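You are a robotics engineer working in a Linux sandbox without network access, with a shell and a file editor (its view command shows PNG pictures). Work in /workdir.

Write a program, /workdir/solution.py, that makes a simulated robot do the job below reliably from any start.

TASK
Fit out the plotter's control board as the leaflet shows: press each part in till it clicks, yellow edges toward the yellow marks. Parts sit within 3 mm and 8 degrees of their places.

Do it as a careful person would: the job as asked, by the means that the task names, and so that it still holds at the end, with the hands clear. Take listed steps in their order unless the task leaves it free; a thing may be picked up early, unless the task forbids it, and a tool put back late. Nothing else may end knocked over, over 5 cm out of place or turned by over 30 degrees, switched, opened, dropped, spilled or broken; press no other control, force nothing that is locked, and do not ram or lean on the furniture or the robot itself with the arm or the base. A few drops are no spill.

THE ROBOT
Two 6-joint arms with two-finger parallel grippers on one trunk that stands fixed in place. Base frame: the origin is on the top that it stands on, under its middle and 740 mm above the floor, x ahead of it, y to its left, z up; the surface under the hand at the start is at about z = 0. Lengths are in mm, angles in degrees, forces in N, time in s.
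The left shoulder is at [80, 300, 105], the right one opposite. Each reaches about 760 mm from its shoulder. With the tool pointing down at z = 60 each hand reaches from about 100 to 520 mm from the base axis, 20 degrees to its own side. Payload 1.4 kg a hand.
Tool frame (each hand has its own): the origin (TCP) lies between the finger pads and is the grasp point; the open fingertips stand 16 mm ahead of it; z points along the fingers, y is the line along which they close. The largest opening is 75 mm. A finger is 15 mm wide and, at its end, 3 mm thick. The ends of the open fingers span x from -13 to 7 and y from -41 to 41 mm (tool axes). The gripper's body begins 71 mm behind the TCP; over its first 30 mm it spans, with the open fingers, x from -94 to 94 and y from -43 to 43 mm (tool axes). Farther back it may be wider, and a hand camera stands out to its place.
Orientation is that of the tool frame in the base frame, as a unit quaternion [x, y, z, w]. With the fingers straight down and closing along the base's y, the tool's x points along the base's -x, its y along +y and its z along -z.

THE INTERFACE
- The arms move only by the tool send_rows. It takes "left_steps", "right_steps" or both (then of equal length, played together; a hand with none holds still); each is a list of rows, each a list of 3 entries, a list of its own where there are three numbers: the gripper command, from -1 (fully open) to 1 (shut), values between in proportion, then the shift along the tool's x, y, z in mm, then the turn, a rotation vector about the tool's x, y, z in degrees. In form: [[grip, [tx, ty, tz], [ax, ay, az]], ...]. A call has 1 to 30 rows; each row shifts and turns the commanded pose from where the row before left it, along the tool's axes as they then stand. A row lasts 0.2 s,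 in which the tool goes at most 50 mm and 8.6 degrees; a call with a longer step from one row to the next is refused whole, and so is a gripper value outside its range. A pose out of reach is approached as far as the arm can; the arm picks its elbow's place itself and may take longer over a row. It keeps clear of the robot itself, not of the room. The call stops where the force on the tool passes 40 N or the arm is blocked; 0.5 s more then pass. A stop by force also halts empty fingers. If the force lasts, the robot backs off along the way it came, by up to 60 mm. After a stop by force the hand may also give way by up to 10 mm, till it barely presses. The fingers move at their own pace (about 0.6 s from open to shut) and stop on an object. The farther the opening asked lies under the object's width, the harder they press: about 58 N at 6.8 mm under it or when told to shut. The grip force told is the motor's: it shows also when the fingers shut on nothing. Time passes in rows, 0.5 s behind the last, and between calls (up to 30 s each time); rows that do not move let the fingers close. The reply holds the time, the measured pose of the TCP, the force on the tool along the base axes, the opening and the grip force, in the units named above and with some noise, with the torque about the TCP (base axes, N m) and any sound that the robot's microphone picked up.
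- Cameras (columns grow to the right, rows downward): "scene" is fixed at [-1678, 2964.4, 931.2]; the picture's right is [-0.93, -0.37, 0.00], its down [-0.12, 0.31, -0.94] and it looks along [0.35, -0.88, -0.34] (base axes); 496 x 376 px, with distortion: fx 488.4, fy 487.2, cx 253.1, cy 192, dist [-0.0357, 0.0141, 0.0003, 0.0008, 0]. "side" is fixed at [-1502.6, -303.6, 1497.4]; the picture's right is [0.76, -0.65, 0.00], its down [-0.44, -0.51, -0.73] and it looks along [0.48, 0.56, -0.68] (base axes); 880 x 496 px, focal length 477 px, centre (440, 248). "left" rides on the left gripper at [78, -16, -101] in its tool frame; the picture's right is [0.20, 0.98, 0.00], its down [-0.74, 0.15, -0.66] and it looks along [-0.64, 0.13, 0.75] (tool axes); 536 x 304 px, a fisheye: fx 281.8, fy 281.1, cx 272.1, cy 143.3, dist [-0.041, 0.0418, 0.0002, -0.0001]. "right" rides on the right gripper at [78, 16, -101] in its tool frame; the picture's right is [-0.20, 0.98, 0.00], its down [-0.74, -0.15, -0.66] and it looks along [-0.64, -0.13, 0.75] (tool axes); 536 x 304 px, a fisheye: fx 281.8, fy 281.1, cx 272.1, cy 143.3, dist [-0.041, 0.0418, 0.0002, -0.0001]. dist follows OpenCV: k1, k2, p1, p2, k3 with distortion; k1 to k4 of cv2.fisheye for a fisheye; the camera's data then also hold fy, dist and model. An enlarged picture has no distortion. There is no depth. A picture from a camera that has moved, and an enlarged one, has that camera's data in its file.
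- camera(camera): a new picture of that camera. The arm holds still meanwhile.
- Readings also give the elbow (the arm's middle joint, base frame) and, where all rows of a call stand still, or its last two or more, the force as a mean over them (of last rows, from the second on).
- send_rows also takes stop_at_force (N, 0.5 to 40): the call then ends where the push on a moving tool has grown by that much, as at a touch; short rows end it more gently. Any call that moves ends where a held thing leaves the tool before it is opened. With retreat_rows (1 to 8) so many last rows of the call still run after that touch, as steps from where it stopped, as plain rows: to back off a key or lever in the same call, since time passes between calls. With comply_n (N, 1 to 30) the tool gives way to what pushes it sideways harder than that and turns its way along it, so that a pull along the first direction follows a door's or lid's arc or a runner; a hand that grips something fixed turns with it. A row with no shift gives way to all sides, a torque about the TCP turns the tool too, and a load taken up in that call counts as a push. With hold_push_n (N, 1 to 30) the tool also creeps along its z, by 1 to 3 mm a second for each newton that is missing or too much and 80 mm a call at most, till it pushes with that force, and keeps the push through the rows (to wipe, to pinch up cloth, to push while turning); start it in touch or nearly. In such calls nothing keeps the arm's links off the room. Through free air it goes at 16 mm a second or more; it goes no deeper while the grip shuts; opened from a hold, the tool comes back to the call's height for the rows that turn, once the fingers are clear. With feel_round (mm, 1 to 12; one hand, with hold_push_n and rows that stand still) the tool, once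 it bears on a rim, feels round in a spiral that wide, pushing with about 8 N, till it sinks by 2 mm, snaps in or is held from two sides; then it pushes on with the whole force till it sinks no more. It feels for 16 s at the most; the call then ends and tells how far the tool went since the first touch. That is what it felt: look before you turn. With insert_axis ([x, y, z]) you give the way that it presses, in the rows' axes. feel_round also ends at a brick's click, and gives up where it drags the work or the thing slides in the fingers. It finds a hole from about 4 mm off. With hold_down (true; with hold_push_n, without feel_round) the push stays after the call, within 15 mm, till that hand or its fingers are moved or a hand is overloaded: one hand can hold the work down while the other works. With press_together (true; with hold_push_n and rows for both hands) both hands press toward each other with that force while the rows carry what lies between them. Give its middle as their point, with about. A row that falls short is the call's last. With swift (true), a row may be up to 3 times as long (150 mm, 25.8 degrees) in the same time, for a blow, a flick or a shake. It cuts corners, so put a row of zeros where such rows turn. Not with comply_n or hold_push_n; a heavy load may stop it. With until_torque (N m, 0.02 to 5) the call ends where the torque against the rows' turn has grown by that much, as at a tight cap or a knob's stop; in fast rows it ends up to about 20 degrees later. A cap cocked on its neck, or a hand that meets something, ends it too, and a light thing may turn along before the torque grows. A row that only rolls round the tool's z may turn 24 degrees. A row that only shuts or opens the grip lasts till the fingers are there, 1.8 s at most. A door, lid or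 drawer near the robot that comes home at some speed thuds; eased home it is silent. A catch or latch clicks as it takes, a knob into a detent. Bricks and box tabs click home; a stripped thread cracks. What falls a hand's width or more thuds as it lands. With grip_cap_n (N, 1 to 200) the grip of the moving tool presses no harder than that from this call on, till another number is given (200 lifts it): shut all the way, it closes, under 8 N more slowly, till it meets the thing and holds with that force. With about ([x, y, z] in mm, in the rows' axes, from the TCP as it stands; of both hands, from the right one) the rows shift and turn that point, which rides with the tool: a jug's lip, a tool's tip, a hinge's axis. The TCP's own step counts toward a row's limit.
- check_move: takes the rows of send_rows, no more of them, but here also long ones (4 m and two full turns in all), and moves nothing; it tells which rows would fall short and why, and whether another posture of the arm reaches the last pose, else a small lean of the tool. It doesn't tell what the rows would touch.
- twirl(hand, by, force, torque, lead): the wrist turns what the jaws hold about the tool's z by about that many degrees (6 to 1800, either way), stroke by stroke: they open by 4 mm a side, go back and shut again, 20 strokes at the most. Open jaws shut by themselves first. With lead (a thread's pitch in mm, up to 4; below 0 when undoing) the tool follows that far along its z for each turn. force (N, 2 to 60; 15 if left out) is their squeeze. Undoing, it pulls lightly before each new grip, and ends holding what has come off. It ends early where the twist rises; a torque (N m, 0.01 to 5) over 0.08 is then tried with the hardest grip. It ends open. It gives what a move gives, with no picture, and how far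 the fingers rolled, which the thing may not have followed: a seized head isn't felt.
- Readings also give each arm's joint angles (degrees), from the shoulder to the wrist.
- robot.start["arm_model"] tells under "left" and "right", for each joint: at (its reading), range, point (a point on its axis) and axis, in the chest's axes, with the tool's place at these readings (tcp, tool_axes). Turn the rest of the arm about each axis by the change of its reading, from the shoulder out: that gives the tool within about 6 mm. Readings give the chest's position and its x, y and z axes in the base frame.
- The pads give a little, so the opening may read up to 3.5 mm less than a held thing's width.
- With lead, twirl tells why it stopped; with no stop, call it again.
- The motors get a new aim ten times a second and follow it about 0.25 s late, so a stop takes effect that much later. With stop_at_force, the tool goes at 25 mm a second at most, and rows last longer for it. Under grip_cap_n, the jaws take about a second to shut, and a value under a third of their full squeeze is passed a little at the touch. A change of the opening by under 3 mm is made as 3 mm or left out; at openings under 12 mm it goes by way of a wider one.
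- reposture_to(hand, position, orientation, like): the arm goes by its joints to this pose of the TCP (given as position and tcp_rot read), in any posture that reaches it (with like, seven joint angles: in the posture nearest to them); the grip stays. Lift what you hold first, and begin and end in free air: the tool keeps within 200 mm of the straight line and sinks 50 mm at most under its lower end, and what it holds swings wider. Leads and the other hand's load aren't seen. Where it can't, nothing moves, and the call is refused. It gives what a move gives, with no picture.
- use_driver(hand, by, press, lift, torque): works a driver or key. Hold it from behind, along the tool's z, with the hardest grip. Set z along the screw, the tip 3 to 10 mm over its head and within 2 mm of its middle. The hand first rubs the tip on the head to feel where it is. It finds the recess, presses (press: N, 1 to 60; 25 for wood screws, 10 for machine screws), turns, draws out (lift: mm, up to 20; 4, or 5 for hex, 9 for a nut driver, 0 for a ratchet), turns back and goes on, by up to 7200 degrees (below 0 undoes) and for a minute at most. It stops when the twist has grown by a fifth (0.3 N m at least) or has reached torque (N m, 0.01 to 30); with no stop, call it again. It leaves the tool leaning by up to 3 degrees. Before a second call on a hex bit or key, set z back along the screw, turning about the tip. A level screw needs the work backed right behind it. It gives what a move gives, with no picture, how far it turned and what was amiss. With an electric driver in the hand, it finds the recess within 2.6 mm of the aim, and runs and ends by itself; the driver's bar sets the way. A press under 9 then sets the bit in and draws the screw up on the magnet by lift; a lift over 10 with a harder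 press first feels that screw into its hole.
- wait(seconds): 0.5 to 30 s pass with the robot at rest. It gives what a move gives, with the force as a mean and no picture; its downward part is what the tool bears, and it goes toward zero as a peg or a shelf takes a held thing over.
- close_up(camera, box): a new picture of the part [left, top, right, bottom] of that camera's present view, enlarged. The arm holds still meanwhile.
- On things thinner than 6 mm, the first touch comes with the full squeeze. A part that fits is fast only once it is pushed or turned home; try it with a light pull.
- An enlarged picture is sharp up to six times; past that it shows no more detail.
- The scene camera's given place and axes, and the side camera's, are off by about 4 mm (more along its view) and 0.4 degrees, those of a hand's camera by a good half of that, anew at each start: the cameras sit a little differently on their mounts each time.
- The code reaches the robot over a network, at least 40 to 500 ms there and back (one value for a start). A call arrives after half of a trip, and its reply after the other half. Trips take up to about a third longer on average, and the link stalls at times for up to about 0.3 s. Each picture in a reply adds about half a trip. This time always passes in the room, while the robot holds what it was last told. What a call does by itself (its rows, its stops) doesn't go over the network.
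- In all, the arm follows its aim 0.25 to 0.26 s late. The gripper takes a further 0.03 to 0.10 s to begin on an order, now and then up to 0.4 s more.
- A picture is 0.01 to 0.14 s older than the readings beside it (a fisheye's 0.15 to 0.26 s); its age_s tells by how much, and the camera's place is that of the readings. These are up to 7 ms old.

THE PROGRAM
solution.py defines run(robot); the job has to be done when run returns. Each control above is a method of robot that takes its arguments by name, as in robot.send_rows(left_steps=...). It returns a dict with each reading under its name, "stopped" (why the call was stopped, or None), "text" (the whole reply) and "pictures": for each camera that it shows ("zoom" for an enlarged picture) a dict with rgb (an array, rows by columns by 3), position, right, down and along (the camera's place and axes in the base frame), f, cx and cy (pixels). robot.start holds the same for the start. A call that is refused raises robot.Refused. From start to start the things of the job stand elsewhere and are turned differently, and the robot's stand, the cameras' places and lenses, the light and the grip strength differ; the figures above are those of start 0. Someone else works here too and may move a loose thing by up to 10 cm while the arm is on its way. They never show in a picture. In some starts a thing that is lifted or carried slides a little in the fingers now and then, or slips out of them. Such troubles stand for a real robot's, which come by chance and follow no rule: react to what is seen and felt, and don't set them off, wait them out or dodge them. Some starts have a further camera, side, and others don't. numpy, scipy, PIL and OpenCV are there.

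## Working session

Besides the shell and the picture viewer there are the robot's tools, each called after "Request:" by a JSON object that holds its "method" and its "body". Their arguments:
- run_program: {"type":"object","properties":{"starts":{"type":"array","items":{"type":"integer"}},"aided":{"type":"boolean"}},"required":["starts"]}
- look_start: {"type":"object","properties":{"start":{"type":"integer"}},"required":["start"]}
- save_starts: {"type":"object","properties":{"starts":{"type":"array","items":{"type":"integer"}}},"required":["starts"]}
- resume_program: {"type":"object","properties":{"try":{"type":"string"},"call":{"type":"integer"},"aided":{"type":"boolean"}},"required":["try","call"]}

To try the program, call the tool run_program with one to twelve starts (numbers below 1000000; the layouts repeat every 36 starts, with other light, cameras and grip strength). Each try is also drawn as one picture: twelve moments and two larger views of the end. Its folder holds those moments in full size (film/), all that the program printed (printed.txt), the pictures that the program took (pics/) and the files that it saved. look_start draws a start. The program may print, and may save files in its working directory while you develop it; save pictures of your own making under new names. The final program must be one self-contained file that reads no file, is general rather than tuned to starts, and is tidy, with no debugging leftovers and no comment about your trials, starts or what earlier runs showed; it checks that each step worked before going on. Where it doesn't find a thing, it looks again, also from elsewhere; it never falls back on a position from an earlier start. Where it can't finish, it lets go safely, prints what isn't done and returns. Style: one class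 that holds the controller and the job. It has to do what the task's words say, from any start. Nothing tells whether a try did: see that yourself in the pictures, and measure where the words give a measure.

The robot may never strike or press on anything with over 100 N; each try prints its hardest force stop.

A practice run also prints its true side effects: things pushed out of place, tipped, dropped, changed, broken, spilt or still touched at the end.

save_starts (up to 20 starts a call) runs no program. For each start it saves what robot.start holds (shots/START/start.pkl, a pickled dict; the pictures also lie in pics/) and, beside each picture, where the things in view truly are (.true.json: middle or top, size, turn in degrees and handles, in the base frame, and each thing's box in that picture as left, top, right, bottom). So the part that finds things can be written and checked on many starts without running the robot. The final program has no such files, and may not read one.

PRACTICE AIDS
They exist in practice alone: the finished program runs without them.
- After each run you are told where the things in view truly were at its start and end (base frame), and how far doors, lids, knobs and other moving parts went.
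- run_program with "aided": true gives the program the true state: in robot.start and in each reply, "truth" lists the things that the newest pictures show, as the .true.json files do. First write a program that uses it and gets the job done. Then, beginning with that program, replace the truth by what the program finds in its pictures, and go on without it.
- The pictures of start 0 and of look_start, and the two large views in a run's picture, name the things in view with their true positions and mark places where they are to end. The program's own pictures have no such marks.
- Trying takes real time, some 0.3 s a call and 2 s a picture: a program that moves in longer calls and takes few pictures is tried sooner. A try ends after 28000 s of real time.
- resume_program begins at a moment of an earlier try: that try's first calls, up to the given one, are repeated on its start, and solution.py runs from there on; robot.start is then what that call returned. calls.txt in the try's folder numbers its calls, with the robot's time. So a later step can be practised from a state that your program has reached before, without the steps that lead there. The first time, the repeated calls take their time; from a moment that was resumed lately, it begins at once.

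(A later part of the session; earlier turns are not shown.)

```bash
cd /workdir; cat src/a_geom.py src/b_shape.py src/e_things.py
```

```text
"""Fits the loose parts into the plotter's control board with two arms and their hand cameras.

Lengths are in mm and angles in degrees. Poses are 4 x 4 matrices.
"""
import heapq
import itertools
from collections import Counter
from contextlib import suppress
from functools import lru_cache, partial
from types import SimpleNamespace as Record

import cv2
import numpy as np
from scipy.optimize import least_squares
from scipy.spatial import ConvexHull
from scipy.spatial.transform import Rotation

# ---------------------------------------------------------------- poses

X, Y, Z = np.eye(3)


def norm(v):
    return np.linalg.norm(v, axis=-1)


def unit(v):
    return v / (norm(v)[..., None] + 1e-12)


def pose(rotation=np.eye(3), position=(0, 0, 0)):
    rotation, position = np.asarray(rotation, float), np.asarray(position, float)
    T = np.zeros(np.broadcast_shapes(rotation.shape[:-2], position.shape[:-1]) + (4, 4))
    T[..., :3, :3], T[..., :3, 3], T[..., 3, 3] = rotation, position, 1
    return T


def shift(*position):
    return pose(position=position[0] if len(position) == 1 else position)


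def turn(axis, angle):
    """Rotation about coordinate axis 0, 1 or 2."""
    a = np.radians(angle)
    i, j = (axis + 1) % 3, (axis + 2) % 3
    T = np.zeros(np.shape(a) + (4, 4))
    T[..., axis, axis] = T[..., 3, 3] = 1
    T[..., i, i] = T[..., j, j] = np.cos(a)
    T[..., j, i], T[..., i, j] = np.sin(a), -np.sin(a)
    return T


def spin(vector):
    return pose(Rotation.from_rotvec(vector, degrees=True).as_matrix())


def twist(T):
    return Rotation.from_matrix(T[..., :3, :3]).as_rotvec(degrees=True)


def inv(T):
    R = np.swapaxes(T[..., :3, :3], -1, -2)
    return pose(R, -(R @ T[..., :3, 3:])[..., 0])


def carry(T, points):
    """Points of a frame, seen from the frame that it stands in."""
    if np.ndim(points) == 1:
        return T[..., :3, :3] @ points + T[..., :3, 3]
    return points @ np.swapaxes(T[..., :3, :3], -1, -2) + T[..., None, :3, 3]


def nudge(T, step, about):
    """T shifted by step[:3] and turned by step[3:] about one of its own points."""
    centre = carry(T, about)
    return shift(centre + step[:3]) @ spin(step[3:]) @ shift(-centre) @ T


def difference(T, U, about=np.zeros(3)):
    """The step that nudges U to T."""
    return np.concatenate([carry(T, about) - carry(U, about), twist(T @ inv(U))], -1)


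def facing(direction):
    """A rotation whose z axis lies along direction."""
    z = unit(np.asarray(direction, float))
    x = unit(np.cross(Y if abs(z[1]) < .99 else X, z))
    return pose(np.array([x, np.cross(z, x), z]).T)


def directions(count):
    k = np.arange(count) + .5
    z, a = 1 - 2 * k / count, k * np.pi * (3 - 5 ** .5)
    return np.c_[np.sqrt(1 - z * z) * np.cos(a), np.sqrt(1 - z * z) * np.sin(a), z]


def grid(*axes):
    return np.stack(np.meshgrid(*axes, indexing='ij'), -1).reshape(-1, len(axes))


# ---------------------------------------------------------------- convex solids

FACES = 12


def solid(corners):
    """The outward planes of the convex hull of some corners."""
    planes = np.unique(ConvexHull(corners).equations.round(5), axis=0)
    return np.resize(planes, (FACES, 4))


def cuboid(low, high):
    return np.resize(np.r_[np.c_[np.eye(3), -np.array(high)], np.c_[-np.eye(3), low]], (FACES, 4))


def placed(T, solids):
    return solids @ inv(T)


def gap(points, solids):
    """Distance of each point from the nearest solid; never too large, and negative inside."""
    flat = np.reshape(points, (-1, 3)).astype('f4')
    nearest = np.full(len(flat), 999, 'f4')
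    for planes in np.asarray(solids, 'f4'):
        np.minimum(nearest, (planes[:, :3] @ flat.T + planes[:, 3:]).max(0), out=nearest)
    return nearest.reshape(np.shape(points)[:-1])


def hidden(eye, points, solids, margin=0.):
    """Which points have a solid between them and the eye."""
    behind = np.zeros(len(points), bool)
    for planes in solids:
        start, rate = planes[:, :3] @ eye + planes[:, 3] - margin, planes[:, :3] @ (points - eye).T + 1e-9
        t = -start[:, None] / rate
        enter, leave = np.where(rate < 0, t, 0).max(0), np.where(rate > 0, t, 1).min(0)
        behind |= np.maximum(enter, 0) < np.minimum(leave, 1)
    return behind


# ---------------------------------------------------------------- the robot

SIDE = {'left': 1, 'right': -1}
OTHER = {'left': 'right', 'right': 'left'}
LOW = np.array([-148., -88, 2, -88, 2, -118])
HIGH = np.array([173., 118, 175, 88, 178, 118])
FLANGE = pose([[0, 0, 1], [0, 1, 0], [-1, 0, 0]], (166.3, 0, -44))
OPEN = 75.
TIP = 15.6


def arm_model(hand, errors=np.zeros(14)):
    """An arm with given errors: its joints' offsets, the give of three joints under load, and its base's shift and tilt."""
    return Record(hand=hand, side=SIDE[hand], errors=errors,
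                  base=shift(errors[9:12] + (60, 300 * SIDE[hand], 105)) @ spin([*errors[12:], 0]))


def misreading(arm, joints):
    """How far the joints truly stand from their readings."""
    lean, fore, pitch = np.moveaxis(np.radians(np.cumsum(joints[..., 1:4], -1) - (0, 107, 90)), -1, 0)
    loads = np.cumsum([1.3 * np.cos(pitch), 4.3 * np.cos(fore), 7.1 * np.sin(lean)], 0)[::-1]
    return arm.errors[:6] + np.moveaxis(loads, 0, -1) * arm.errors[6:9] @ np.eye(6)[1:4]


def links(arm, joints):
    """Frames of the upper arm, forearm, wrist and tool."""
    s, q = arm.side, np.moveaxis(joints + misreading(arm, joints), -1, 0)
    upper = arm.base @ turn(2, -s * q[0]) @ shift(20, 0, 0) @ turn(1, q[1])
    fore = upper @ shift(0, 0, 264) @ turn(1, q[2] - 90)
    wrist = fore @ shift(245, 0, 60) @ turn(1, q[3])
    tool = wrist @ shift(74, 0, 0) @ turn(2, s * (q[4] - 90)) @ turn(0, -s * q[5]) @ FLANGE
    return upper, fore, wrist, tool


def forward(arm, joints):
    return links(arm, joints)[3]


def backward(arm, T):
    """Joint readings for tool poses; NaN where the arm is too short."""
    s, flange = arm.side, inv(arm.base) @ T @ inv(FLANGE)
    x, y, z = np.moveaxis(flange[..., :3, 3], -1, 0)
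    heading = np.degrees(np.arctan2(y, x))
    M = turn(2, -heading) @ flange
    yaw = np.degrees(np.arcsin(np.clip(M[..., 1, 0], -1, 1)))
    pitch = np.arctan2(-M[..., 2, 0], M[..., 0, 0])
    pitch += 2 * np.pi * (pitch < -1.75)
    roll = np.degrees(np.arctan2(-M[..., 1, 2], M[..., 1, 1]))
    r, z = np.hypot(x, y) - 20 - 74 * np.cos(pitch), z + 74 * np.sin(pitch)
    cosine = (264 ** 2 + r * r + z * z - 245 ** 2 - 60 ** 2) / (2 * 264 * np.hypot(r, z))
    lean = np.arctan2(r, z) - np.arccos(np.where(np.abs(cosine) > 1, np.nan, cosine))
    fore = np.arctan2(264 * np.cos(lean) - z, r - 264 * np.sin(lean)) + np.arctan2(60, 245)
    lean, fore, pitch = np.degrees([lean, fore, pitch])
    true = np.stack([-s * heading, lean, fore - lean + 90, pitch - fore, 90 + s * yaw, -s * roll], -1)
    return true - misreading(arm, true - misreading(arm, true - arm.errors[:6]))


def slack(arm, joints):
    """How far the joints are from their limits; negative out of reach."""
    error = misreading(arm, joints)
    return np.nan_to_num(np.minimum(joints + np.minimum(error, 0) - LOW, HIGH - joints - np.maximum(error, 0)).min(-1), nan=-99)


def jacobian(arm, joints):
    """Shift and turn of the fingertips for one degree of each joint."""
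    return difference(forward(arm, joints + .01 * np.eye(6)), forward(arm, joints), 10 * Z).T / .01


def paced(arm, start, goal, speed):
    """Rows along a straight line of joint angles, none longer than speed."""
    tools = forward(arm, np.linspace(start, goal, 21))
    steps = inv(tools[:-1]) @ tools[1:]
    count = int(20 * max(norm(steps[:, :3, 3]).max() / speed, norm(twist(steps)).max() / 8)) + 1
    return np.linspace(start, goal, count + 1)[1:]


FINGER = [(15.6, -5, 2.9), (-12, -27.5, 7.8), (-31, -52, 15.8), (-56, -96, 27), (-66, -96, 27)]


def finger_corners(width, sections):
    """Corners of a finger between sections given as z, rear x and thickness."""
    return np.array([(x, width / 2 + y, z) for z, rear, thick in sections for x in (6.8, rear) for y in (0, thick)])


@lru_cache(None)
def gripper_solids(hand, width):
    fingers = [solid(finger_corners(width, FINGER[k:k + 2]) * (1, s, 1)) for k in range(4) for s in (1, -1)]
    y = -18 * SIDE[hand]
    body = [cuboid((-96, -43, -92), (13, 43, -64)), cuboid((-96, -31, -170), (-13, 31, -92)),
            cuboid((-13, y - 12, -132), (80, y + 12, -110)), cuboid((72, y - 20, -138), (112, y + 20, -96))]
    return np.array(fingers + body)


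@lru_cache(None)
def finger_points(width):
    """Points on both fingers, closest together at their ends."""
    z = np.r_[TIP:4:-2, 4:-16:-4, -16:-67:-10]
    rear, thick = (np.interp(-z, [-f[0] for f in FINGER], [f[k] for f in FINGER]) for k in (1, 2))
    points = np.array([(x, width / 2 + y, z[i]) for i in range(len(z))
                       for x in np.linspace(6.8, rear[i], 6) for y in (0, thick[i])])
    return np.r_[points, points * (1, -1, 1)]


@lru_cache(None)
def body_points(hand):
    y = -18 * SIDE[hand]
    return np.r_[grid(np.linspace(-96, 13, 5), (-43, 0, 43), (-64, -92)), grid((-96, -13), (-31, 31), (-115, -150)),
                 grid((20, 50), (y,), (-120,)), grid((72, 112), (y - 20, y + 20), (-96, -138))]


def arm_points(arm, joints):
    """Points along the middle of the arm's links."""
    upper, fore, wrist, tool = links(arm, joints)
    along = np.linspace(0, 1, 6)[:, None]
    return np.concatenate([carry(upper, along * (0, 0, 264)), carry(fore, along * (205, 0, 0) + (40, 0, 60)),
                           carry(wrist, along[::5] * (74, 0, 0)), carry(tool, np.array([(-44., 0, -125)]))], -2)
# ---------------------------------------------------------------- shapes made of blocks

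# Looks of each material after white balance on the bench top: how common it is, the mean of
# (log brightness, red minus blue, green excess) and the six entries of the spread's Cholesky factor.
LOOKS = {
#LOOKS
}
MATERIALS = [*LOOKS, 'metal', 'pins', 'none']
M = Record(**{name: index for index, name in enumerate(MATERIALS)})


def span(middle, size):
    return middle - size / 2, middle + size / 2


def block(material, x, y, z, bevel=0., axis=-1):
    """A box, or a cylinder along the given axis; an extent is two ends or a centred size."""
    return MATERIALS.index(material), [span(0, e) if np.isscalar(e) else e for e in (x, y, z)], bevel, axis


CREASE, FLAT, CURVED = range(3)


def block_edges(low, high, bevel, axis, step):
    """Samples of a block's edges: point, tangent, the two faces' normals, rounding and sort."""
    middle, half, axes = (low + high) / 2, (high - low) / 2 - bevel, np.eye(3)
    flat = half.min() + bevel < .03

    def spaced(length):
        count = int(max(length, 0) / step + .5)
        return (np.arange(count) + .5) / max(count, 1) * 2 - 1

    if axis >= 0:
        along, u, v, radius = axes[axis], axes[axis - 1], axes[axis - 2], half[axis - 1]
        for a in np.pi * spaced(2 * np.pi * radius):
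            out = np.cos(a) * u + np.sin(a) * v
            for s in (1,) if flat else (1, -1):
                yield middle + radius * out + s * half * along, np.cross(along, out), s * along, out, bevel, int(flat)
        for a, s in itertools.product(spaced(2 * half[axis]), (1, -1)):
            yield middle + a * half * along, s * along, u, v, radius + bevel, CURVED
        return
    for k, s, t in itertools.product(range(3), (1, -1), (1, -1)):
        if not (flat and (s if half[k - 1] < half[k - 2] else t) < 0):
            u, v = s * axes[k - 1], t * axes[k - 2]
            for a in spaced(2 * half[k] - .6):
                yield middle + half * (u + v) + a * (half[k] - .3) * axes[k], axes[k], u, v, bevel, int(flat)


def make_shape(blocks, step):
    material, extent, bevel, axis = map(np.array, zip(*blocks))
    low, high = extent[..., 0].astype(float), extent[..., 1].astype(float)
    samples = [(*edge, k) for k in range(len(blocks)) if material[k] != M.pins
               for edge in block_edges(low[k], high[k], bevel[k], axis[k], step)]
    edges = Record(**dict(zip(('point', 'tangent', 'u', 'v', 'rounding', 'sort', 'block'), map(np.array, zip(*samples)))))
    bulky = (high - low).min(1) > .6
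    centre = (low.min(0) + high.max(0)) / 2
    return Record(material=np.append(material, M.none), low=low, high=high, axis=axis, edges=edges, centre=centre,
                  radius=norm(high.max(0) - centre), solids=np.array([*map(cuboid, low[bulky], high[bulky])]),
                  corners=np.concatenate([grid(*e) for e in extent[bulky]]))


def cast(shape, eye, rays, skip=None):
    """For each ray: how far along it the shape is met, which block (-1 for none) and which face."""
    rays = np.where(np.abs(rays) < 1e-6, 1e-6, rays).astype('f4')
    low, high = (shape.low - eye).astype('f4'), (shape.high - eye).astype('f4')
    a, b = low.T[:, None] / rays.T[..., None], high.T[:, None] / rays.T[..., None]
    enter, leave = np.minimum(a, b), np.maximum(a, b)
    for k in np.nonzero(shape.axis >= 0)[0]:
        across = [shape.axis[k] - 1, shape.axis[k] - 2]
        (x, y), (dx, dy), radius = (low + high)[k, across] / 2, rays[:, across].T, (high - low)[k, across[0]] / 2
        square = dx * dx + dy * dy
        middle, depth = (dx * x + dy * y) / square, radius ** 2 / square - ((dx * y - dy * x) / square) ** 2
        depth = np.sign(depth) * np.sqrt(np.abs(depth))
        enter[across, :, k], leave[across, :, k] = middle - depth, middle + depth
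    near, each = enter.max(0), np.arange(len(rays))
    near[(near > leave.min(0)) | (near < 0)] = np.inf
    if skip is not None:
        near[each, skip] = np.inf
    first = near.argmin(1)
    return near[each, first], np.where(np.isfinite(near[each, first]), first, -1), enter[:, each, first].argmax(0)


def outline(shape, eye, wanted=None):
    """The edge samples that show from an eye in the shape's frame, with the materials on both sides."""
    e = shape.edges
    toward = unit(eye - e.point)
    a, b = (e.u * toward).sum(1) > 0, (e.v * toward).sum(1) > 0
    out = np.cross(e.tangent, toward)
    shows = (a | b | (e.sort != CREASE)) & (norm(out) > .15)
    out = unit(out) * np.where(e.sort == CURVED, 1, np.sign((out * (e.u + e.v)).sum(1)))[:, None]
    point = e.point + e.rounding[:, None] * np.where((a & b & (e.sort == CREASE))[:, None], (e.u + e.v) * .5 ** .5, out)
    i = np.nonzero(shows if wanted is None else shows & wanted(point))[0]
    i = i[cast(shape, eye, point[i] - eye, e.block[i])[0] > 1 - .25 / norm(point[i] - eye)]
    beyond = .35 + .42 * (e.rounding * (e.sort != CURVED))[i, None]
    _, inner, inner_face = cast(shape, eye, point[i] - eye - .35 * out[i])
    _, outer, outer_face = cast(shape, eye, point[i] - eye + beyond * out[i])
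    inner, outer = shape.material[inner], shape.material[outer]
    keep = ((inner != outer) | (inner_face != outer_face)) & (inner != M.pins) & (outer != M.pins)
    i = i[keep]
    return Record(index=i, point=point[i], tangent=e.tangent[i], out=out[i], inner=inner[keep], outer=outer[keep])
# ---------------------------------------------------------------- the things of the job

BOARD_TOP = 18.
SOCKET_TOP = 9.3
SHAFT_TOP = 18.9
KINDS = {  # main colour and its patch's radius, height of the shoulder on the socket, the socket's colour, size and slots
    'controller': ('blue', 8, 6.2, 'black', (41, 20.6), [(0, s * 7.62, 37, 1.45) for s in (1, -1)]),
    'display': ('grey', 9, 6.2, 'black', (23.2, 29.8), [(0, s * 12.2, 19.2, 1.45) for s in (1, -1)]),
    'stepper': ('red', 5, 6.2, 'black', (18, 23.15), [(s * 6.35, 0, 1.45, 19.2) for s in (1, -1)]),
    'fuse': ('purple', 5, 6.4, 'black', (18.6, 5.1), [(s * 4.6, 0, 5.7, 1.3) for s in (1, -1)]),
    'relay': ('grey', 7, 7, 'black', (10.4, 18.1), [(0, s * 6.5, 6.5, 1.3) for s in (1, -1)]),
    'motor plug': ('green', 6, 7.9, 'green', (24.3, 11.2), [(0, 0, 20.4, 7.2)]),
    'power plug': ('orange', 5, 7.9, 'orange', (14.9, 11.2), [(0, 0, 10.8, 7.2)]),
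    'knob': ('black', 6, 9.6, 'metal', (14, 14), [])}
KINDS = {kind: Record(**dict(zip(('colour', 'blob', 'shoulder', 'socket', 'size', 'slots'), row))) for kind, row in KINDS.items()}
UNMARKED = ('fuse', 'knob')

# The leaflet's steps: which part goes where on the board.
STEPS = [('controller', -66, -42), ('display', 12, -40), ('stepper', -80, 6), ('stepper', -35, 6), ('stepper', 10, 6),
         ('fuse', 50, 6), ('relay', 90, 6), ('motor plug', -80, 52), ('motor plug', -35, 52), ('motor plug', 10, 52),
         ('power plug', 66, 52), ('knob', 80, -42)]
NESTS = [[('stepper', -60, 30), ('controller', 35, 30), ('fuse', -60, -30), ('stepper', -10, -30), ('stepper', 40, -30)],
         [('display', -52, 30), ('relay', 10, 30), ('motor plug', 60, 30), ('motor plug', -60, -30),
          ('power plug', -5, -30), ('motor plug', 50, -30)]]


def pin_rows(kind):
    """A module's two headers and their pins."""
    blocks = []
    for x, y, width, depth in KINDS[kind].slots:
        blocks += [block('black', span(x, width + 1), span(y, depth + 1), (6.2, 8.5), .2),
                   block('pins', span(x, width - .85), span(y, depth - .85), (0, 6.2))]
    return blocks


def plug(colour, width, ways):
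    blocks = [block(colour, width, 12.7, (7.9, 23.7), .6), block(colour, width - 2.35, 6.5, (0, 8.5), .3),
              block('yellow', width - 1.65, (-6.75, -2.7), (19.6, 23.8), .2)]
    for x in (np.arange(ways) - (ways - 1) / 2) * 5:
        blocks += [block('black', span(x, 3.2), (-.05, 3.95), (23.7, 23.72)),
                   block('metal', span(x, 3.4), (-6.65, -6.35), span(14.55, 3.4), 0, 1)]
    return blocks


@lru_cache(None)
def part_shape(kind):
    """A part's frame has its origin under its middle, z up and the yellow edge toward -y."""
    return make_shape({
        'controller': [block('blue', 43.2, 18, (8.5, 10.1), .15), block('metal', (-5.95, 13.85), 11.5, (10.1, 17.7), .4),
                       block('metal', (-21.75, -14.5), 7.35, (10.1, 13.2), .7),
                       block('yellow', 26, (-9.55, -6.2), (9.7, 12), .3), *pin_rows('controller')],
        'display': [block('white', 38, 29, (8.5, 9.8), .15), block('white', 35.65, 19.85, (9.8, 16.5), .4),
                    block('black', 30.95, 15.05, (16.5, 16.52)), block('yellow', 24, (-14.85, -10.05), (9.7, 11.9), .3),
                    *pin_rows('display')],
        'stepper': [block('red', 15.25, 20.3, (8.5, 10.25), .15), block('metal', 10.6, (-4.5, 7.7), (13.8, 25.3)),
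                    block('red', 10.6, (-4.5, 7.7), (10.25, 13.8)), block('yellow', 9, (-10.15, -5.7), (10.2, 15.05), .3),
                    *pin_rows('stepper')],
        'fuse': [block('purple', 18.4, 3.9, (6.4, 17.5), .3), block('purple', 18.7, 5.3, (17.5, 19.2), .3),
                 *(block('metal', span(x, 5.4), .7, (0, 6.4)) for x in (4.6, -4.6))],
        'relay': [block('grey', 15.65, 22.15, (7, 32), .7), block('yellow', 15, (-11.25, -6.2), (25.8, 32.2), .2),
                  *(block('metal', 6, span(y, .8), (0, 7)) for y in (6.5, -6.5))],
        'motor plug': plug('green', 22, 4),
        'power plug': plug('orange', 12.4, 2),
        'knob': [block('black', 19, 19, (0, 17.5), .4, 2)]}[kind], .8)


def socket(kind, x, y, material, wall, top):
    (width, depth), slots = KINDS[kind].size, KINDS[kind].slots
    return [block(material, span(x, width + 2 * wall), span(y, depth + 2 * wall), (0, top)),
            *(block('metal', span(x + a, w), span(y + b, d), span(top, .02)) for a, b, w, d in slots)]


@lru_cache(None)
def board_shape():
    """The board's frame has y away from the yellow marks and z = 0 on its top."""
    blocks = [block('pcb', 225, 150, (-1.6, 0)), block('metal', 250, 170, (-16.6, -13.4), .8),
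              block('metal', 293.8, 23.6, (-16.6, -14.7), .3)]
    for kind, x, y in STEPS:
        blocks += socket(kind, x, y, KINDS[kind].socket, 0, 7.7 if kind == 'knob' else SOCKET_TOP)
        if kind == 'knob':
            blocks.append(block('metal', span(x, 5.8), span(y, 5.8), (7.7, SHAFT_TOP), 0, 2))
        if kind not in UNMARKED:
            width, depth = KINDS[kind].size
            blocks.append(block('yellow', span(x, width + .4), span(y - depth / 2 - 3.5, 5.3), (0, .01)))
    for s, x in ((1, 100.1), (-1, -103)):
        blocks += [block('black', span(x, 6.9), span(36, 6.9), (0, 9), 0, 2),
                   block('metal', span(s * 137.2, 7.9), 7.9, (-14.7, -11.3), .4, 2),
                   *(block('metal', span(s * 106.1, 4.4), span(y, 4.4), (-13.4, 2.05), 0, 2) for y in (69.1, -69.1))]
    return make_shape(blocks, 2.)


@lru_cache(None)
def holder_shape(number):
    nests = [part for kind, x, y in NESTS[number] for part in socket(kind, x, y, 'pink', 2.5, 15.3)]
    return make_shape([block('pink', 176, 120, (0, 5), .5), *nests], 2.)


def seats_of(kind, x, y):
    """The poses in the board's frame that a fitted part may have."""
    rim = SHAFT_TOP if kind == 'knob' else SOCKET_TOP
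    return shift(x, y, rim - KINDS[kind].shoulder) @ turn(2, np.arange(0, 360, {'knob': 15, 'fuse': 180}.get(kind, 360)))


@lru_cache(None)
def resting_poses(kind):
    """The poses in which a part lies steadily on a level top."""
    if kind == 'knob':
        return np.eye(4)[None]
    shape = part_shape(kind)
    planes = np.unique(ConvexHull(shape.corners).equations.round(4), axis=0)
    heights = -planes @ np.r_[shape.centre, 1]
    feet = shape.centre + heights[:, None] * planes[:, :3]
    margins = [min(-(foot @ other[:3] + other[3]) / norm(np.cross(other[:3], plane[:3])) for other in planes
                   if abs(other[:3] @ plane[:3]) < .999) for foot, plane in zip(feet, planes)]
    return np.array([shift(0, 0, height) @ inv(facing(-plane[:3])) @ shift(-shape.centre)
                     for plane, height, margin in zip(planes, heights, margins) if margin > .3 * height])


def top_tints(shape, main):
    """Points for a search by colour: on a flat thing's top, round it, and on its coloured blocks."""
    low, high = shape.low[0], shape.high[0]
    xs, ys, z = np.linspace(low[0] + 4, high[0] - 4, 9), np.linspace(low[1] + 4, high[1] - 4, 7), high[2:]
    inside = grid(xs, ys, z)
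    inside = inside[shape.material[cast(shape, 5000 * Z, inside - 5000 * Z)[1]] == main]
    ring = np.r_[grid(xs, (low[1] - 6, high[1] + 6), z), grid((low[0] - 6, high[0] + 6), ys, z)]
    marked = np.isin(shape.material[:-1], (M.yellow, M.black, M.orange))
    marks = np.c_[(shape.low + shape.high)[marked, :2] / 2, shape.high[marked, 2]]
    return (np.r_[inside, ring, marks], np.r_[[main] * (len(inside) + len(ring)), shape.material[:-1][marked]],
            np.repeat([1, -1, 1.5], [len(inside), len(ring), len(marks)]))


def finger_outline(width, camera):
    """The edges of both open fingertips that stand out for the hand's own camera."""
    ends = np.array([((6.6, 3.37, 12.8), (6.6, 7.77, -12)), ((6.6, 7.77, -12), (6.6, 13.5, -25.7)),
                     ((6.6, 0, 14.8), (6.6, 1, 14.8)), ((6.6, 1.5, 15.56), (6.6, 2.2, 15.56)),
                     ((6.6, 0, 14.8), (-4.9, 0, 14.8)), ((-4.9, 0, 14.8), (-26.2, 0, -11.2))])
    a, b = np.repeat(ends + (0, width / 2, 0), 8, 0).swapaxes(0, 1)
    point, tangent = a + (b - a) * np.tile(np.linspace(.15, .85, 8), len(ends))[:, None], unit(b - a)
    index = np.arange(2 * len(point))
    return Record(centre=camera, lines=Record(index=index, point=np.r_[point, point * (1, -1, 1)],
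                                              tangent=np.r_[tangent, tangent * (1, -1, 1)], inner=index, outer=index + 1))


@lru_cache(None)
def leaflet_shape():
    """The leaflet's frame has its origin at the middle of its foot, and y up the sheet."""
    return make_shape([block('white', 420, (0, 297), (-1, 0))], 6.)


def leaflet_tints():
    xs, ys = np.linspace(-200, 200, 17), np.linspace(10, 287, 12)
    margin, inside = np.r_[grid(xs, (6, 291), (0,)), grid((-204, 204), ys, (0,))], grid(xs[::2], ys[::2], (0,))
    foot, ring = grid(xs, (-3,), (9, 25)), np.r_[grid(xs, (307,), (0,)), grid((-219, 219), ys, (0,))]
    counts = [len(points) for points in (margin, inside, foot, ring)]
    return np.r_[margin, inside, foot, ring], np.repeat([M.white, M.table, M.table, M.white], counts), np.repeat([1, -.5, 1, -1], counts)
```

```bash
cd /workdir; cat src/c_view.py src/d_seeing.py src/h_grasp.py src/i_jam.py
```

```text
# ---------------------------------------------------------------- pictures

WIDTH, HEIGHT = 536, 304


def camera_pose(picture):
    axes = np.array([picture['right'], picture['down'], picture['along']]).T
    return pose(Rotation.from_matrix(axes).as_matrix(), picture['position'])


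def lens_of(picture):
    return Record(focal=np.array([picture['f'], picture.get('fy', picture['f'])]), bend=picture.get('dist'),
                  centre=np.array([picture['cx'], picture['cy']]) - .5, size=np.array(picture['rgb'].shape[1::-1]))


def pixels(lens, points):
    """Where points given in the camera's frame fall in the picture."""
    if lens.bend is None:
        return lens.focal * points[..., :2] / np.maximum(points[..., 2:], 1) + lens.centre
    out = norm(points[..., :2]) + 1e-9
    angle = np.arctan2(out, points[..., 2])
    bent = angle * (1 + angle ** 2 * np.polyval(lens.bend[::-1], angle ** 2))
    return lens.focal * (bent / out)[..., None] * points[..., :2] + lens.centre


def project(view, points):
    return pixels(view.lens, carry(inv(view.eye), points))


def within(lens, uv, border=0):
    return ((uv >= border) & (uv <= lens.size - 1 - border)).all(-1)


def sample(image, uv):
    """The picture's values at pixels given as rows by columns by 2."""
    uv = uv.astype('f4')
    return cv2.remap(image, uv[..., 0], uv[..., 1], cv2.INTER_LINEAR, borderMode=cv2.BORDER_REPLICATE)
# ---------------------------------------------------------------- colours and edges

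BENCH = np.array([100., 132, 156])


def bench_colour(pictures):
    """The usual colour of the blue bench top in some pictures of one camera."""
    rgb = np.concatenate([picture[::3, ::3].reshape(-1, 3) for picture in pictures]).astype(float)
    red, green, blue = rgb.T
    return np.median(rgb[(blue > 1.25 * red) & (green > 1.1 * red) & (blue > green) & (green > 70)], 0)


def tones(rgb):
    red, green, blue = np.moveaxis(rgb + 8, -1, 0)
    total = red + green + blue
    return np.stack([np.log(total / 3), (red - blue) / total, (2 * green - red - blue) / total], -1)


@lru_cache(None)
def colour_table():
    """For each colour and material, how far the colour speaks for that material (-1 to 1)."""
    tone = tones(grid(*[(np.arange(64) + .5) ** 2 / 64 ** 2 * 290] * 3))
    density = []
    for look in LOOKS.values():
        spread = np.zeros((3, 3))
        spread[np.tril_indices(3)] = look[4:]
        distance = (((tone - look[1:4]) @ np.linalg.inv(spread).T) ** 2).sum(1)
        density.append((1 + distance / 12) ** -7.5 / np.diag(spread).prod())
    density, common = np.array(density, 'f4').T, np.array([look[0] for look in LOOKS.values()], 'f4')
    others = (density @ common)[:, None] - density * common + .5
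    return np.c_[(density - others) / (density + others), np.zeros((len(tone), 3), 'f4')].T.copy()


def evidence(view, material, blur=0.):
    """A map of how far each pixel speaks for a material."""
    if 'colour' not in view.cache:
        level = np.minimum(np.sqrt(cv2.GaussianBlur(view.rgb * view.gain.astype('f4'), (0, 0), .7) / 290) * 64, 63).astype(int)
        view.cache['colour'] = level @ (4096, 64, 1)
    if (material, blur) not in view.cache:
        sharp = colour_table()[material][view.cache['colour']]
        view.cache[material, blur] = cv2.GaussianBlur(sharp, (0, 0), blur) if blur else sharp
    return view.cache[material, blur]


def contrast(view, blur):
    """The picture in channels whose steps count alike as edges."""
    if blur not in view.cache:
        mix = np.float32([[.4, .5, .1], [1.4, -1.4, 0], [.7, .7, -1.4]])
        view.cache[blur] = cv2.GaussianBlur(np.sqrt(view.rgb.astype('f4') + 6) @ mix.T, (0, 0), blur)
    return view.cache[blur]


def shows(view, points, border=3, margin=.7):
    """Which points lie in the picture with nothing of the robot or other known things before them."""
    local = carry(inv(view.eye), points)
    seen = (local[:, 2] > 20) & within(view.lens, pixels(view.lens, local), border)
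    seen[seen] = ~hidden(view.eye[:3, 3], points[seen], view.blockers, margin)
    return seen


def find_edges(view, points, tangents, reach):
    """For points on expected edges: the offset in pixels to the nearest clear edge, its weight,
    and how the offset changes as the point moves."""
    uv = project(view, points)
    along = unit(project(view, points + .1 * tangents) - uv)
    normal, step = along[:, ::-1] * (-1, 1), max(.7, reach / 8)
    offsets = np.arange(-14, 15) * step
    line, image = uv[:, None] + offsets[:, None] * normal[:, None], contrast(view, 1. if step < 1.5 else 2.)
    profile = sum(sample(image, line + s * (2 * step + 1) * along[:, None]) for s in (-1, 0, 1)) / 3
    slope = norm(profile[:, 2:] - profile[:, :-2]) / (2 * step) ** .5
    before, here, after = slope[:, :-2], slope[:, 1:-1], slope[:, 2:]
    offsets = offsets[2:-2] + step * np.clip((after - before) / (4 * here - 2 * after - 2 * before + 1e-6), -.5, .5)
    strength = ((here >= before) & (here > after)) * here ** 2 / (here ** 2 + .35 ** 2)
    best = np.arange(len(uv)), (strength * np.exp(-.5 * (offsets / reach) ** 2)).argmax(1)
    rate = ((project(view, points[:, None] + .1 * np.eye(3)) - uv[:, None]) * normal[:, None]).sum(2) / .1
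    return offsets[best], strength[best], rate


def seen_outline(shape, T, view):
    if hasattr(shape, 'lines'):
        return shape.lines
    return outline(shape, carry(inv(T), view.eye[:3, 3]), lambda points: shows(view, carry(T, points)))


def belief(T, shift_error, turn_error):
    """A pose with the inverse covariance of its error, as a nudge about the shape's centre."""
    return Record(T=T, weight=np.diag(np.r_[np.ones(3) * shift_error, np.ones(3) * turn_error] ** -2.), fit=0., count=0)


def loosened(known, shift_error, turn_error):
    spread = np.linalg.inv(known.weight) + np.linalg.inv(belief(known.T, shift_error, turn_error).weight)
    return Record(**{**vars(known), 'weight': np.linalg.inv(spread)})


def refine(shape, views, prior, start=None, reaches=(16, 10, 6, 4, 3, 2)):
    """Fits a shape's pose to the edges in some views. The result's fit is the share of edges that were found."""
    T = prior.T if start is None else start
    for reach in reaches:
        rows = []
        for view in views:
            lines = seen_outline(shape, T, view)
            if len(lines.index) > 5:
                points = carry(T, lines.point)
                offset, strength, rate = find_edges(view, points, lines.tangent @ T[:3, :3].T, reach)
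                turning = np.radians(np.cross(points - carry(T, shape.centre), rate))
                rows.append(np.c_[offset, strength, np.where(lines.inner == lines.outer, .4, 1), rate, turning])
        if not rows:
            return Record(T=T, weight=prior.weight, fit=0., count=0)
        rows = np.concatenate(rows)
        (offset, strength, trust), J = rows[:, :3].T, rows[:, 3:]
        drift, step = difference(prior.T, T, shape.centre), np.zeros(6)
        for _ in range(5):
            w = strength * trust / (1 + ((offset - J @ step) / (.4 * reach)) ** 2) ** 2 / reach ** 2
            weight = (J.T * w) @ J + prior.weight
            step = np.linalg.solve(weight, (J.T * w) @ offset + prior.weight @ drift)
        T = nudge(T, step, shape.centre)
    fit = np.average(strength * np.exp(-.5 * ((offset - J @ step) / 1.5) ** 2), weights=trust)
    return Record(T=T, weight=weight, fit=float(fit), count=len(offset))


def edge_field(view, blur):
    """The edges at each pixel, as the cosine and sine of twice the angle across them."""
    if 'edges' not in view.cache:
        dx, dy = (cv2.Sobel(contrast(view, 1.), -1, *order) / 8 for order in ((1, 0), (0, 1)))
        view.cache['edges'] = np.dstack([dx * dx - dy * dy, 2 * dx * dy]).reshape(*dx.shape[:2], 2, 3).sum(3)
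        view.cache['edges'] /= (dx * dx + dy * dy).sum(2, keepdims=True) + .04
    return cv2.GaussianBlur(view.cache['edges'], (0, 0), blur)


def hunt(shape, view, prior, size=1500, keep=3):
    """Like refine, for a pose that may be so far off that the nearest edges are the wrong ones."""
    lines, random = seen_outline(shape, prior.T, view), np.random.default_rng(0)
    if len(lines.index) < 20:
        return refine(shape, [view], prior)
    pick = random.permutation(len(lines.index))[:220]
    points, tangents = carry(prior.T, lines.point[pick]), lines.tangent[pick] @ prior.T[:3, :3].T
    uv = project(view, points)
    rate = np.stack([project(view, carry(nudge(prior.T, .1 * step, shape.centre), lines.point[pick])) - uv for step in np.eye(6)]) / .1
    along = unit(project(view, points + .1 * tangents) - uv)
    trust = np.where(lines.inner == lines.outer, .4, 1)[pick]
    wanted = np.c_[along[:, 1] ** 2 - along[:, 0] ** 2, -2 * along.prod(1)] * (trust / trust.sum())[:, None]
    across = (rate * along[:, ::-1] * (-1, 1)).sum(2)
    metric = across @ across.T / len(pick)
    steps = random.normal(size=(2 * size, 6)) @ np.linalg.cholesky(np.linalg.inv(prior.weight)).T
    for blur in (6, 5, 4, 3, 2.2, 1.5):
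        field = sample(edge_field(view, blur), uv.astype('f4') + np.tensordot(steps.astype('f4'), rate.astype('f4'), 1))
        score = field.reshape(len(steps), -1) @ wanted.ravel() - .004 * (steps @ prior.weight * steps).sum(1)
        best = []
        for step in steps[np.argsort(-score)[:200]]:
            if len(best) < 10 and all((step - other) @ metric @ (step - other) > 20 for other in best):
                best.append(step)
        noise = random.normal(size=(size, 6)) @ np.linalg.cholesky(np.linalg.inv(8 * metric / blur ** 2 + prior.weight)).T
        steps = np.r_[best, np.array(best)[(len(best) * random.random(size) ** 1.5).astype(int)] + noise]
    return max((refine(shape, [view], prior, nudge(prior.T, step, shape.centre), (5, 3, 2, 2)) for step in best[:keep]),
               key=lambda found: found.fit)


def merged(shape, known, found, view):
    """Weighs a pose fitted in one view, whose distance is its weakest side, against what was known."""
    sight = np.r_[carry(found.T, shape.centre) - view.eye[:3, 3], 0, 0, 0]
    spread = np.linalg.inv(found.weight) + .01 ** 2 * np.outer(sight, sight) + np.diag(np.repeat([.15, .6], 3) ** 2)
    weight = np.linalg.inv(spread) + known.weight
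    step = np.linalg.solve(weight, known.weight @ difference(known.T, found.T, shape.centre))
    return nudge(found.T, step, shape.centre), weight


def swarm(points, materials, signs, views, T, spreads, random, about=np.zeros(3), size=1500, rounds=7):
    """Searches round T for the pose at which tinted points fall on their colours."""
    mean, spread, best = np.zeros(6), np.diag(np.square(spreads)), None
    for _ in range(rounds):
        steps = mean + random.normal(size=(size, 6)) @ np.linalg.cholesky(spread + 1e-6 * np.eye(6)).T
        poses = pose(position=carry(T, about) + steps[:, :3]) @ spin(steps[:, 3:]) @ pose(T[:3, :3]) @ shift(-about)
        score = np.zeros(size)
        for view in views:
            uv = pixels(view.lens, carry(inv(view.eye) @ poses, points).astype('f4'))
            seen = in_sight(view, uv)
            for material in np.unique(materials):
                pick = materials == material
                score += (sample(evidence(view, material, 1.5), uv[:, pick]) * seen[:, pick]) @ signs[pick]
        elite = steps[np.argsort(-score)[:size // 30]]
        if best is None or score.max() > best[0]:
            best = score.max(), poses[score.argmax()]
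        mean, spread = elite[:10].mean(0), 1.2 * np.cov(elite.T)
    return best[1], best[0] / np.abs(signs).sum()


def in_sight(view, uv):
    """1 at the pixels that lie in the picture and are not filled by the hand's own fingers, else 0."""
    if 'clear' not in view.cache:
        view.cache['clear'] = np.pad(np.ones(view.lens.size[::-1] - 2, 'f4'), 1)
        for a, s in itertools.product(range(len(FINGER) - 1), (1, -1)):
            corners = finger_corners(view.width, FINGER[a:a + 2]) * (1, s, 1)
            hull = cv2.convexHull(project(view, carry(view.tool, corners)).clip(-5000, 5000).astype('i4'))
            cv2.fillConvexPoly(view.cache['clear'], hull, 0)
    return sample(view.cache['clear'], uv)
# ---------------------------------------------------------------- ways to hold a part

def grasps_along(shape, axis):
    """Yields the tool's pose, the width held and a cost for how loosely, for grasps that close along an axis."""
    across = [axis - 2, axis - 1]
    low, high = shape.low[:, across], shape.high[:, across]
    cells = grid(*(np.arange(a + .4, b, 1.) for a, b in zip(low.min(0), high.max(0))))
    covers = ((cells[:, None] > low) & (cells[:, None] < high)).all(2)
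    cells, covers = cells[covers.any(1)], covers[covers.any(1)]
    sturdy = covers & ((shape.high - shape.low).min(1) > 1) & (shape.material[:-1] != M.pins)
    tops, bottoms = (np.array([np.where(blocks, end, -99).max(1) for blocks in (covers, sturdy)], 'f4')
                     for end in (shape.high[:, axis], -shape.low[:, axis]))
    for sign, angle in itertools.product((1, -1), np.radians(np.arange(0, 360, 15))):
        y, z = sign * np.eye(3)[axis], np.array([np.cos(angle), np.sin(angle)]) @ np.eye(3)[across]
        R = np.array([np.cross(y, z), y, z]).T
        flat, centre = (cells @ R[across][:, ::2]).astype('f4'), shape.centre @ R
        places = grid(centre[0] + np.arange(-15, 14, 3.),
                      np.arange(flat[:, 1].min() - TIP + 3.5, flat[:, 1].max() - 8, 1.5)).astype('f4')
        px, pz = np.moveaxis(flat - places[:, None], -1, 0)
        inset = np.minimum(np.minimum(6.8 - px, TIP - pz), (px + 5 + .8 * (TIP - pz)) * .78)
        top, bottom = (np.where(inset > -1.3, ends[0], -99).max(1) for ends in (tops, bottoms))
        touch = (inset > 1) & (pz > -6) & (tops[1] > top[:, None] - .8) & (bottoms[1] > bottom[:, None] - .8)
        area = touch.sum(1) + 1e-6
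        middle = touch @ cells / area[:, None]
        radius = np.sqrt(np.abs(touch @ (cells ** 2).sum(1) / area - (middle ** 2).sum(1))) * np.minimum(area / 40, 1) ** .3
        cost = (8 * np.maximum(4.2 - radius, 0) ** 2 + .02 * norm(middle - shape.centre[across]) ** 2
                + .15 * ((touch * px).sum(1) / area) ** 2 + 60 / area)
        for width in np.unique(top + bottom):
            good = np.nonzero((cost < 16) & (top + bottom == width))[0]
            for k in good[places[good, 1] < places[good, 1].min(initial=99) + 8]:
                yield pose(R, np.eye(3)[axis] * (top[k] - bottom[k]) / 2 + R[:, ::2] @ places[k]), float(width), cost[k]


@lru_cache(None)
def grasps(kind):
    """The ways to hold a part, in its own frame."""
    rows = [row for axis in range(1 if kind == 'knob' else 3) for row in grasps_along(part_shape(kind), axis)]
    if kind == 'knob':
        rows = [(turn(2, angle) @ tool, width, cost + tool[1, 3] ** 2)
                for tool, width, cost in rows if abs(tool[1, 3] + 9 * tool[1, 2]) < 2 for angle in range(0, 180, 30)]
    return Record(**dict(zip(('tool', 'width', 'cost'), map(np.array, zip(*rows)))))


def some(ways, index):
    return Record(**{name: values[index] for name, values in vars(ways).items()})


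def cheapest(ways, cost, count, random):
    """A varied choice of the grasps with the least cost, which is added to their own."""
    total = ways.cost + cost
    index = np.argsort(total + (2 if count > 1 else .3) * random.gumbel(size=len(total)))[:min(count, np.isfinite(total).sum())]
    return some(Record(tool=ways.tool, width=ways.width, cost=total), index)


def one_way(tool, width):
    return Record(tool=tool[None], width=np.array([width]), cost=np.zeros(1))


def hand_points(hand, tools, widths):
    """Points on the fingers and the gripper's body for several poses and openings."""
    points = np.r_[finger_points(0), body_points(hand)]
    sides = np.r_[np.repeat([.5, -.5], len(finger_points(0)) // 2), np.zeros(len(body_points(hand)))]
    return carry(tools, points + np.multiply.outer(widths, sides)[..., None] * Y)


def reserve(hand):
    """How much farther off than its fingertips each of the hand's points is to keep."""
    return np.clip(.1 * (4 - hand_points(hand, np.eye(4), 0)[:, 2]), 0, 8)


def near(solids, point, distance):
    return solids[(solids @ np.r_[point, 1]).max(1) < distance]


def room(hand, tools, widths, solids):
    """The least gap between the hand and the solids or the bench top."""
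    points, extra = hand_points(hand, tools, widths), reserve(hand)
    tips, middle = extra < 2.1, tools[:, :3, 3].mean(0)
    gaps = np.concatenate([gap(points[:, tips], near(solids, middle, 75)), gap(points[:, ~tips], near(solids, middle, 210))], 1)
    return np.minimum((gaps - np.r_[extra[tips], extra[~tips]]).min(1), (points[..., 2] - extra + 1.5).min(1))


def screened(shape, hand, ways, eye):
    """For each grasp, the share of the part that the hand's fingers hide from an eye."""
    corners = shape.centre + .9 * grid(*zip(shape.low.min(0) - shape.centre, shape.high.max(0) - shape.centre))
    points = carry(inv(ways.tool), (corners + np.multiply.outer((3, 8, 16, 30, 50), unit(eye - corners))).reshape(-1, 3))
    points[..., 1] = np.abs(points[..., 1]) - ways.width[:, None] / 2
    return (gap(points, gripper_solids(hand, 0)[:8:2]) < 0).reshape(len(points), 5, 8).any(1).mean(1)


def passing(shape, giver, giving, taking):
    """For each grasp of the giver and each of the other hand, the cost of passing a part between them."""
    taker, cost = OTHER[giver], np.full((len(giving.width), len(taking.width)), np.inf)
    points, extra = hand_points(giver, giving.tool, giving.width + 4).astype('f4'), 1.5 * reserve(giver)
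    tips = extra < 3.1
    for k, (tool, width) in enumerate(zip(taking.tool, taking.width)):
        solids = placed(tool, gripper_solids(taker, round(width) + 2))
        solids = np.r_[solids, placed(tool, gripper_solids(taker, round(width) + 10)[:8])]
        index = np.nonzero(giving.tool[:, :3, 2] @ tool[:3, 2] < .3)[0]
        space = (gap(points[index][:, tips], solids[[0, 1, 2, 3, 12, 13, 14, 15]]) - extra[tips]).min(1)
        index, space = index[space > 1], space[space > 1]
        space = np.minimum(space, (gap(points[index][:, ~tips], solids) - extra[~tips]).min(1))
        index, space = index[space > 1], space[space > 1]
        unseen = screened(shape, giver, some(giving, index), carry(tool, np.array([78., 0, -130])))
        cost[index, k] = 14 / space + 4 * (1 + giving.tool[index, :3, 2] @ tool[:3, 2]) + 60 * np.maximum(unseen - .25, 0)
    return cost
# ---------------------------------------------------------------- parts whose prongs are jammed through the board

HALF_BOARD = np.array([112.5, 75])
STROKE = 5


def prongs(kind):
    """The corners of what a part plugs in with, at the height of its shoulder."""
    row = KINDS[kind]
    return np.concatenate([grid(span(x, w - .8), span(y, d - .8), (row.shoulder,)) for x, y, w, d in row.slots or [(0, 0, *row.size)]])


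def way_out(kind, T):
    """How far a part at T in the board's frame has to slide till its prongs are clear of the board."""
    corners = carry(T, prongs(kind))[..., :2]
    return np.minimum(HALF_BOARD - corners.min(-2), HALF_BOARD + corners.max(-2)).min(-1)


def contour(shape):
    """Points round a shape as seen from above."""
    low, high = shape.low.min(0), shape.high.max(0)
    xs, ys = (np.linspace(low[k], high[k], int(high[k] - low[k])) for k in (0, 1))
    return np.r_[grid(xs, ys[[0, -1]], (0,)), grid(xs[[0, -1]], ys, (0,))]


def gap_map(solids, height):
    """A quick look-up of the gap from the solids, for points at one height in the board's frame."""
    image = gap(grid(np.arange(-160, 161.), np.arange(-130, 131.), (height,)), solids).reshape(321, 261)
    return lambda points: sample(image, points[..., 1::-1].reshape(-1, points.shape[-2], 2) + (130, 160)).reshape(points.shape[:-1])


def strokes(kind, T, obstacles, sockets):
    """The ways to slide a jammed part a little with one finger while the other bears on a socket: their frames
    with y along the push, the places of the socket's wall and the part's back along that, and the part's new poses."""
    rim, corners = contour(part_shape(kind)), prongs(kind)[:, :2]
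    lines = shift(*T[:2, 3], 0) @ turn(2, np.arange(0, 360, 5))
    points = carry(inv(lines) @ T, rim)
    back, front = (s * np.where(np.abs(points[..., 0]) < 8, s * points[..., 1], 0).min(1) for s in (1, -1))
    places = np.arange(-80., 80)
    strip = carry(lines @ shift(np.outer(back, Y)), grid((-8, -5, -2, 2, 5, 8), places, (0,)))
    blocked, firm = ((look_up(strip) < .2).reshape(len(lines), 6, -1) for look_up in (obstacles, sockets))
    clear = ~np.lib.stride_tricks.sliding_window_view(blocked.any(1), 7, 1).any(2)
    places = places[3:-7]
    wall = blocked.any(1)[:, 3:-7] & clear[:, 4:] & firm[:, 2:4].any(1)[:, :-10] & clear[:, places.searchsorted(-4), None]
    wall &= (places < -12) & (places > STROKE - 78) | (places > (front - back + STROKE)[:, None]) & (places < 68)
    good = wall.any(1)
    lines, back, brace = lines[good], back[good], (back + .5 + places[np.where(wall, np.abs(places), 99).argmin(1)])[good]
    moved = inv(lines) @ T
    for _ in range(STROKE):
        points = carry(moved, rim)
        depth = np.where(np.abs(points[..., 0]) < 6.5, points[..., 1], 99)
        contact = np.exp((depth.min(1, keepdims=True) - depth) / .3)
        lever = (contact * points[..., 0]).sum(1) / contact.sum(1)
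        angle = np.degrees(lever / max((corners ** 2).sum(1).mean(), 100))
        moved = shift(moved[:, :3, 3] + Y) @ turn(2, angle) @ pose(moved[:, :3, :3])
    return lines, brace, back, lines @ moved


def first_strokes(kind, T, solids):
    """Yields strokes that begin a short way to the board's edge, the best first."""
    board, rim = board_shape(), contour(part_shape(kind))
    tall = board.high[:, 2] == SOCKET_TOP
    sockets = gap_map([*map(cuboid, board.low[tall], board.high[tall])], 3)
    obstacles, count = gap_map(solids, 1.8), itertools.count()
    queue, known = [(0, 0, next(count), T, None)], set()
    for _ in range(6000):
        if not queue:
            return
        _, cost, _, T, first = heapq.heappop(queue)
        if first and way_out(kind, T) < 0:
            yield first
            queue = [entry for entry in queue if entry[4] is not first]
            heapq.heapify(queue)
            known = set()
            continue
        key = (*np.round(T[:2, 3] / 2), round(twist(T)[2] % 180 / 10))
        if key not in known:
            known.add(key)
            *lines, poses = strokes(kind, T, obstacles, sockets)
            if len(poses):
                space, left = obstacles(carry(poses, rim)).min(1), way_out(kind, poses)
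                for k in np.nonzero(space > min(0, obstacles(carry(T, rim)).min() - .3))[0]:
                    total = cost + STROKE + min(left[k], 0) + max(2 - space[k], 0) ** 2
                    heapq.heappush(queue, (total + 1.3 * max(left[k], 0), total, next(count), poses[k],
                                           first or Record(line=lines[0][k], brace=lines[1][k], back=lines[2][k], end=poses[k])))
```

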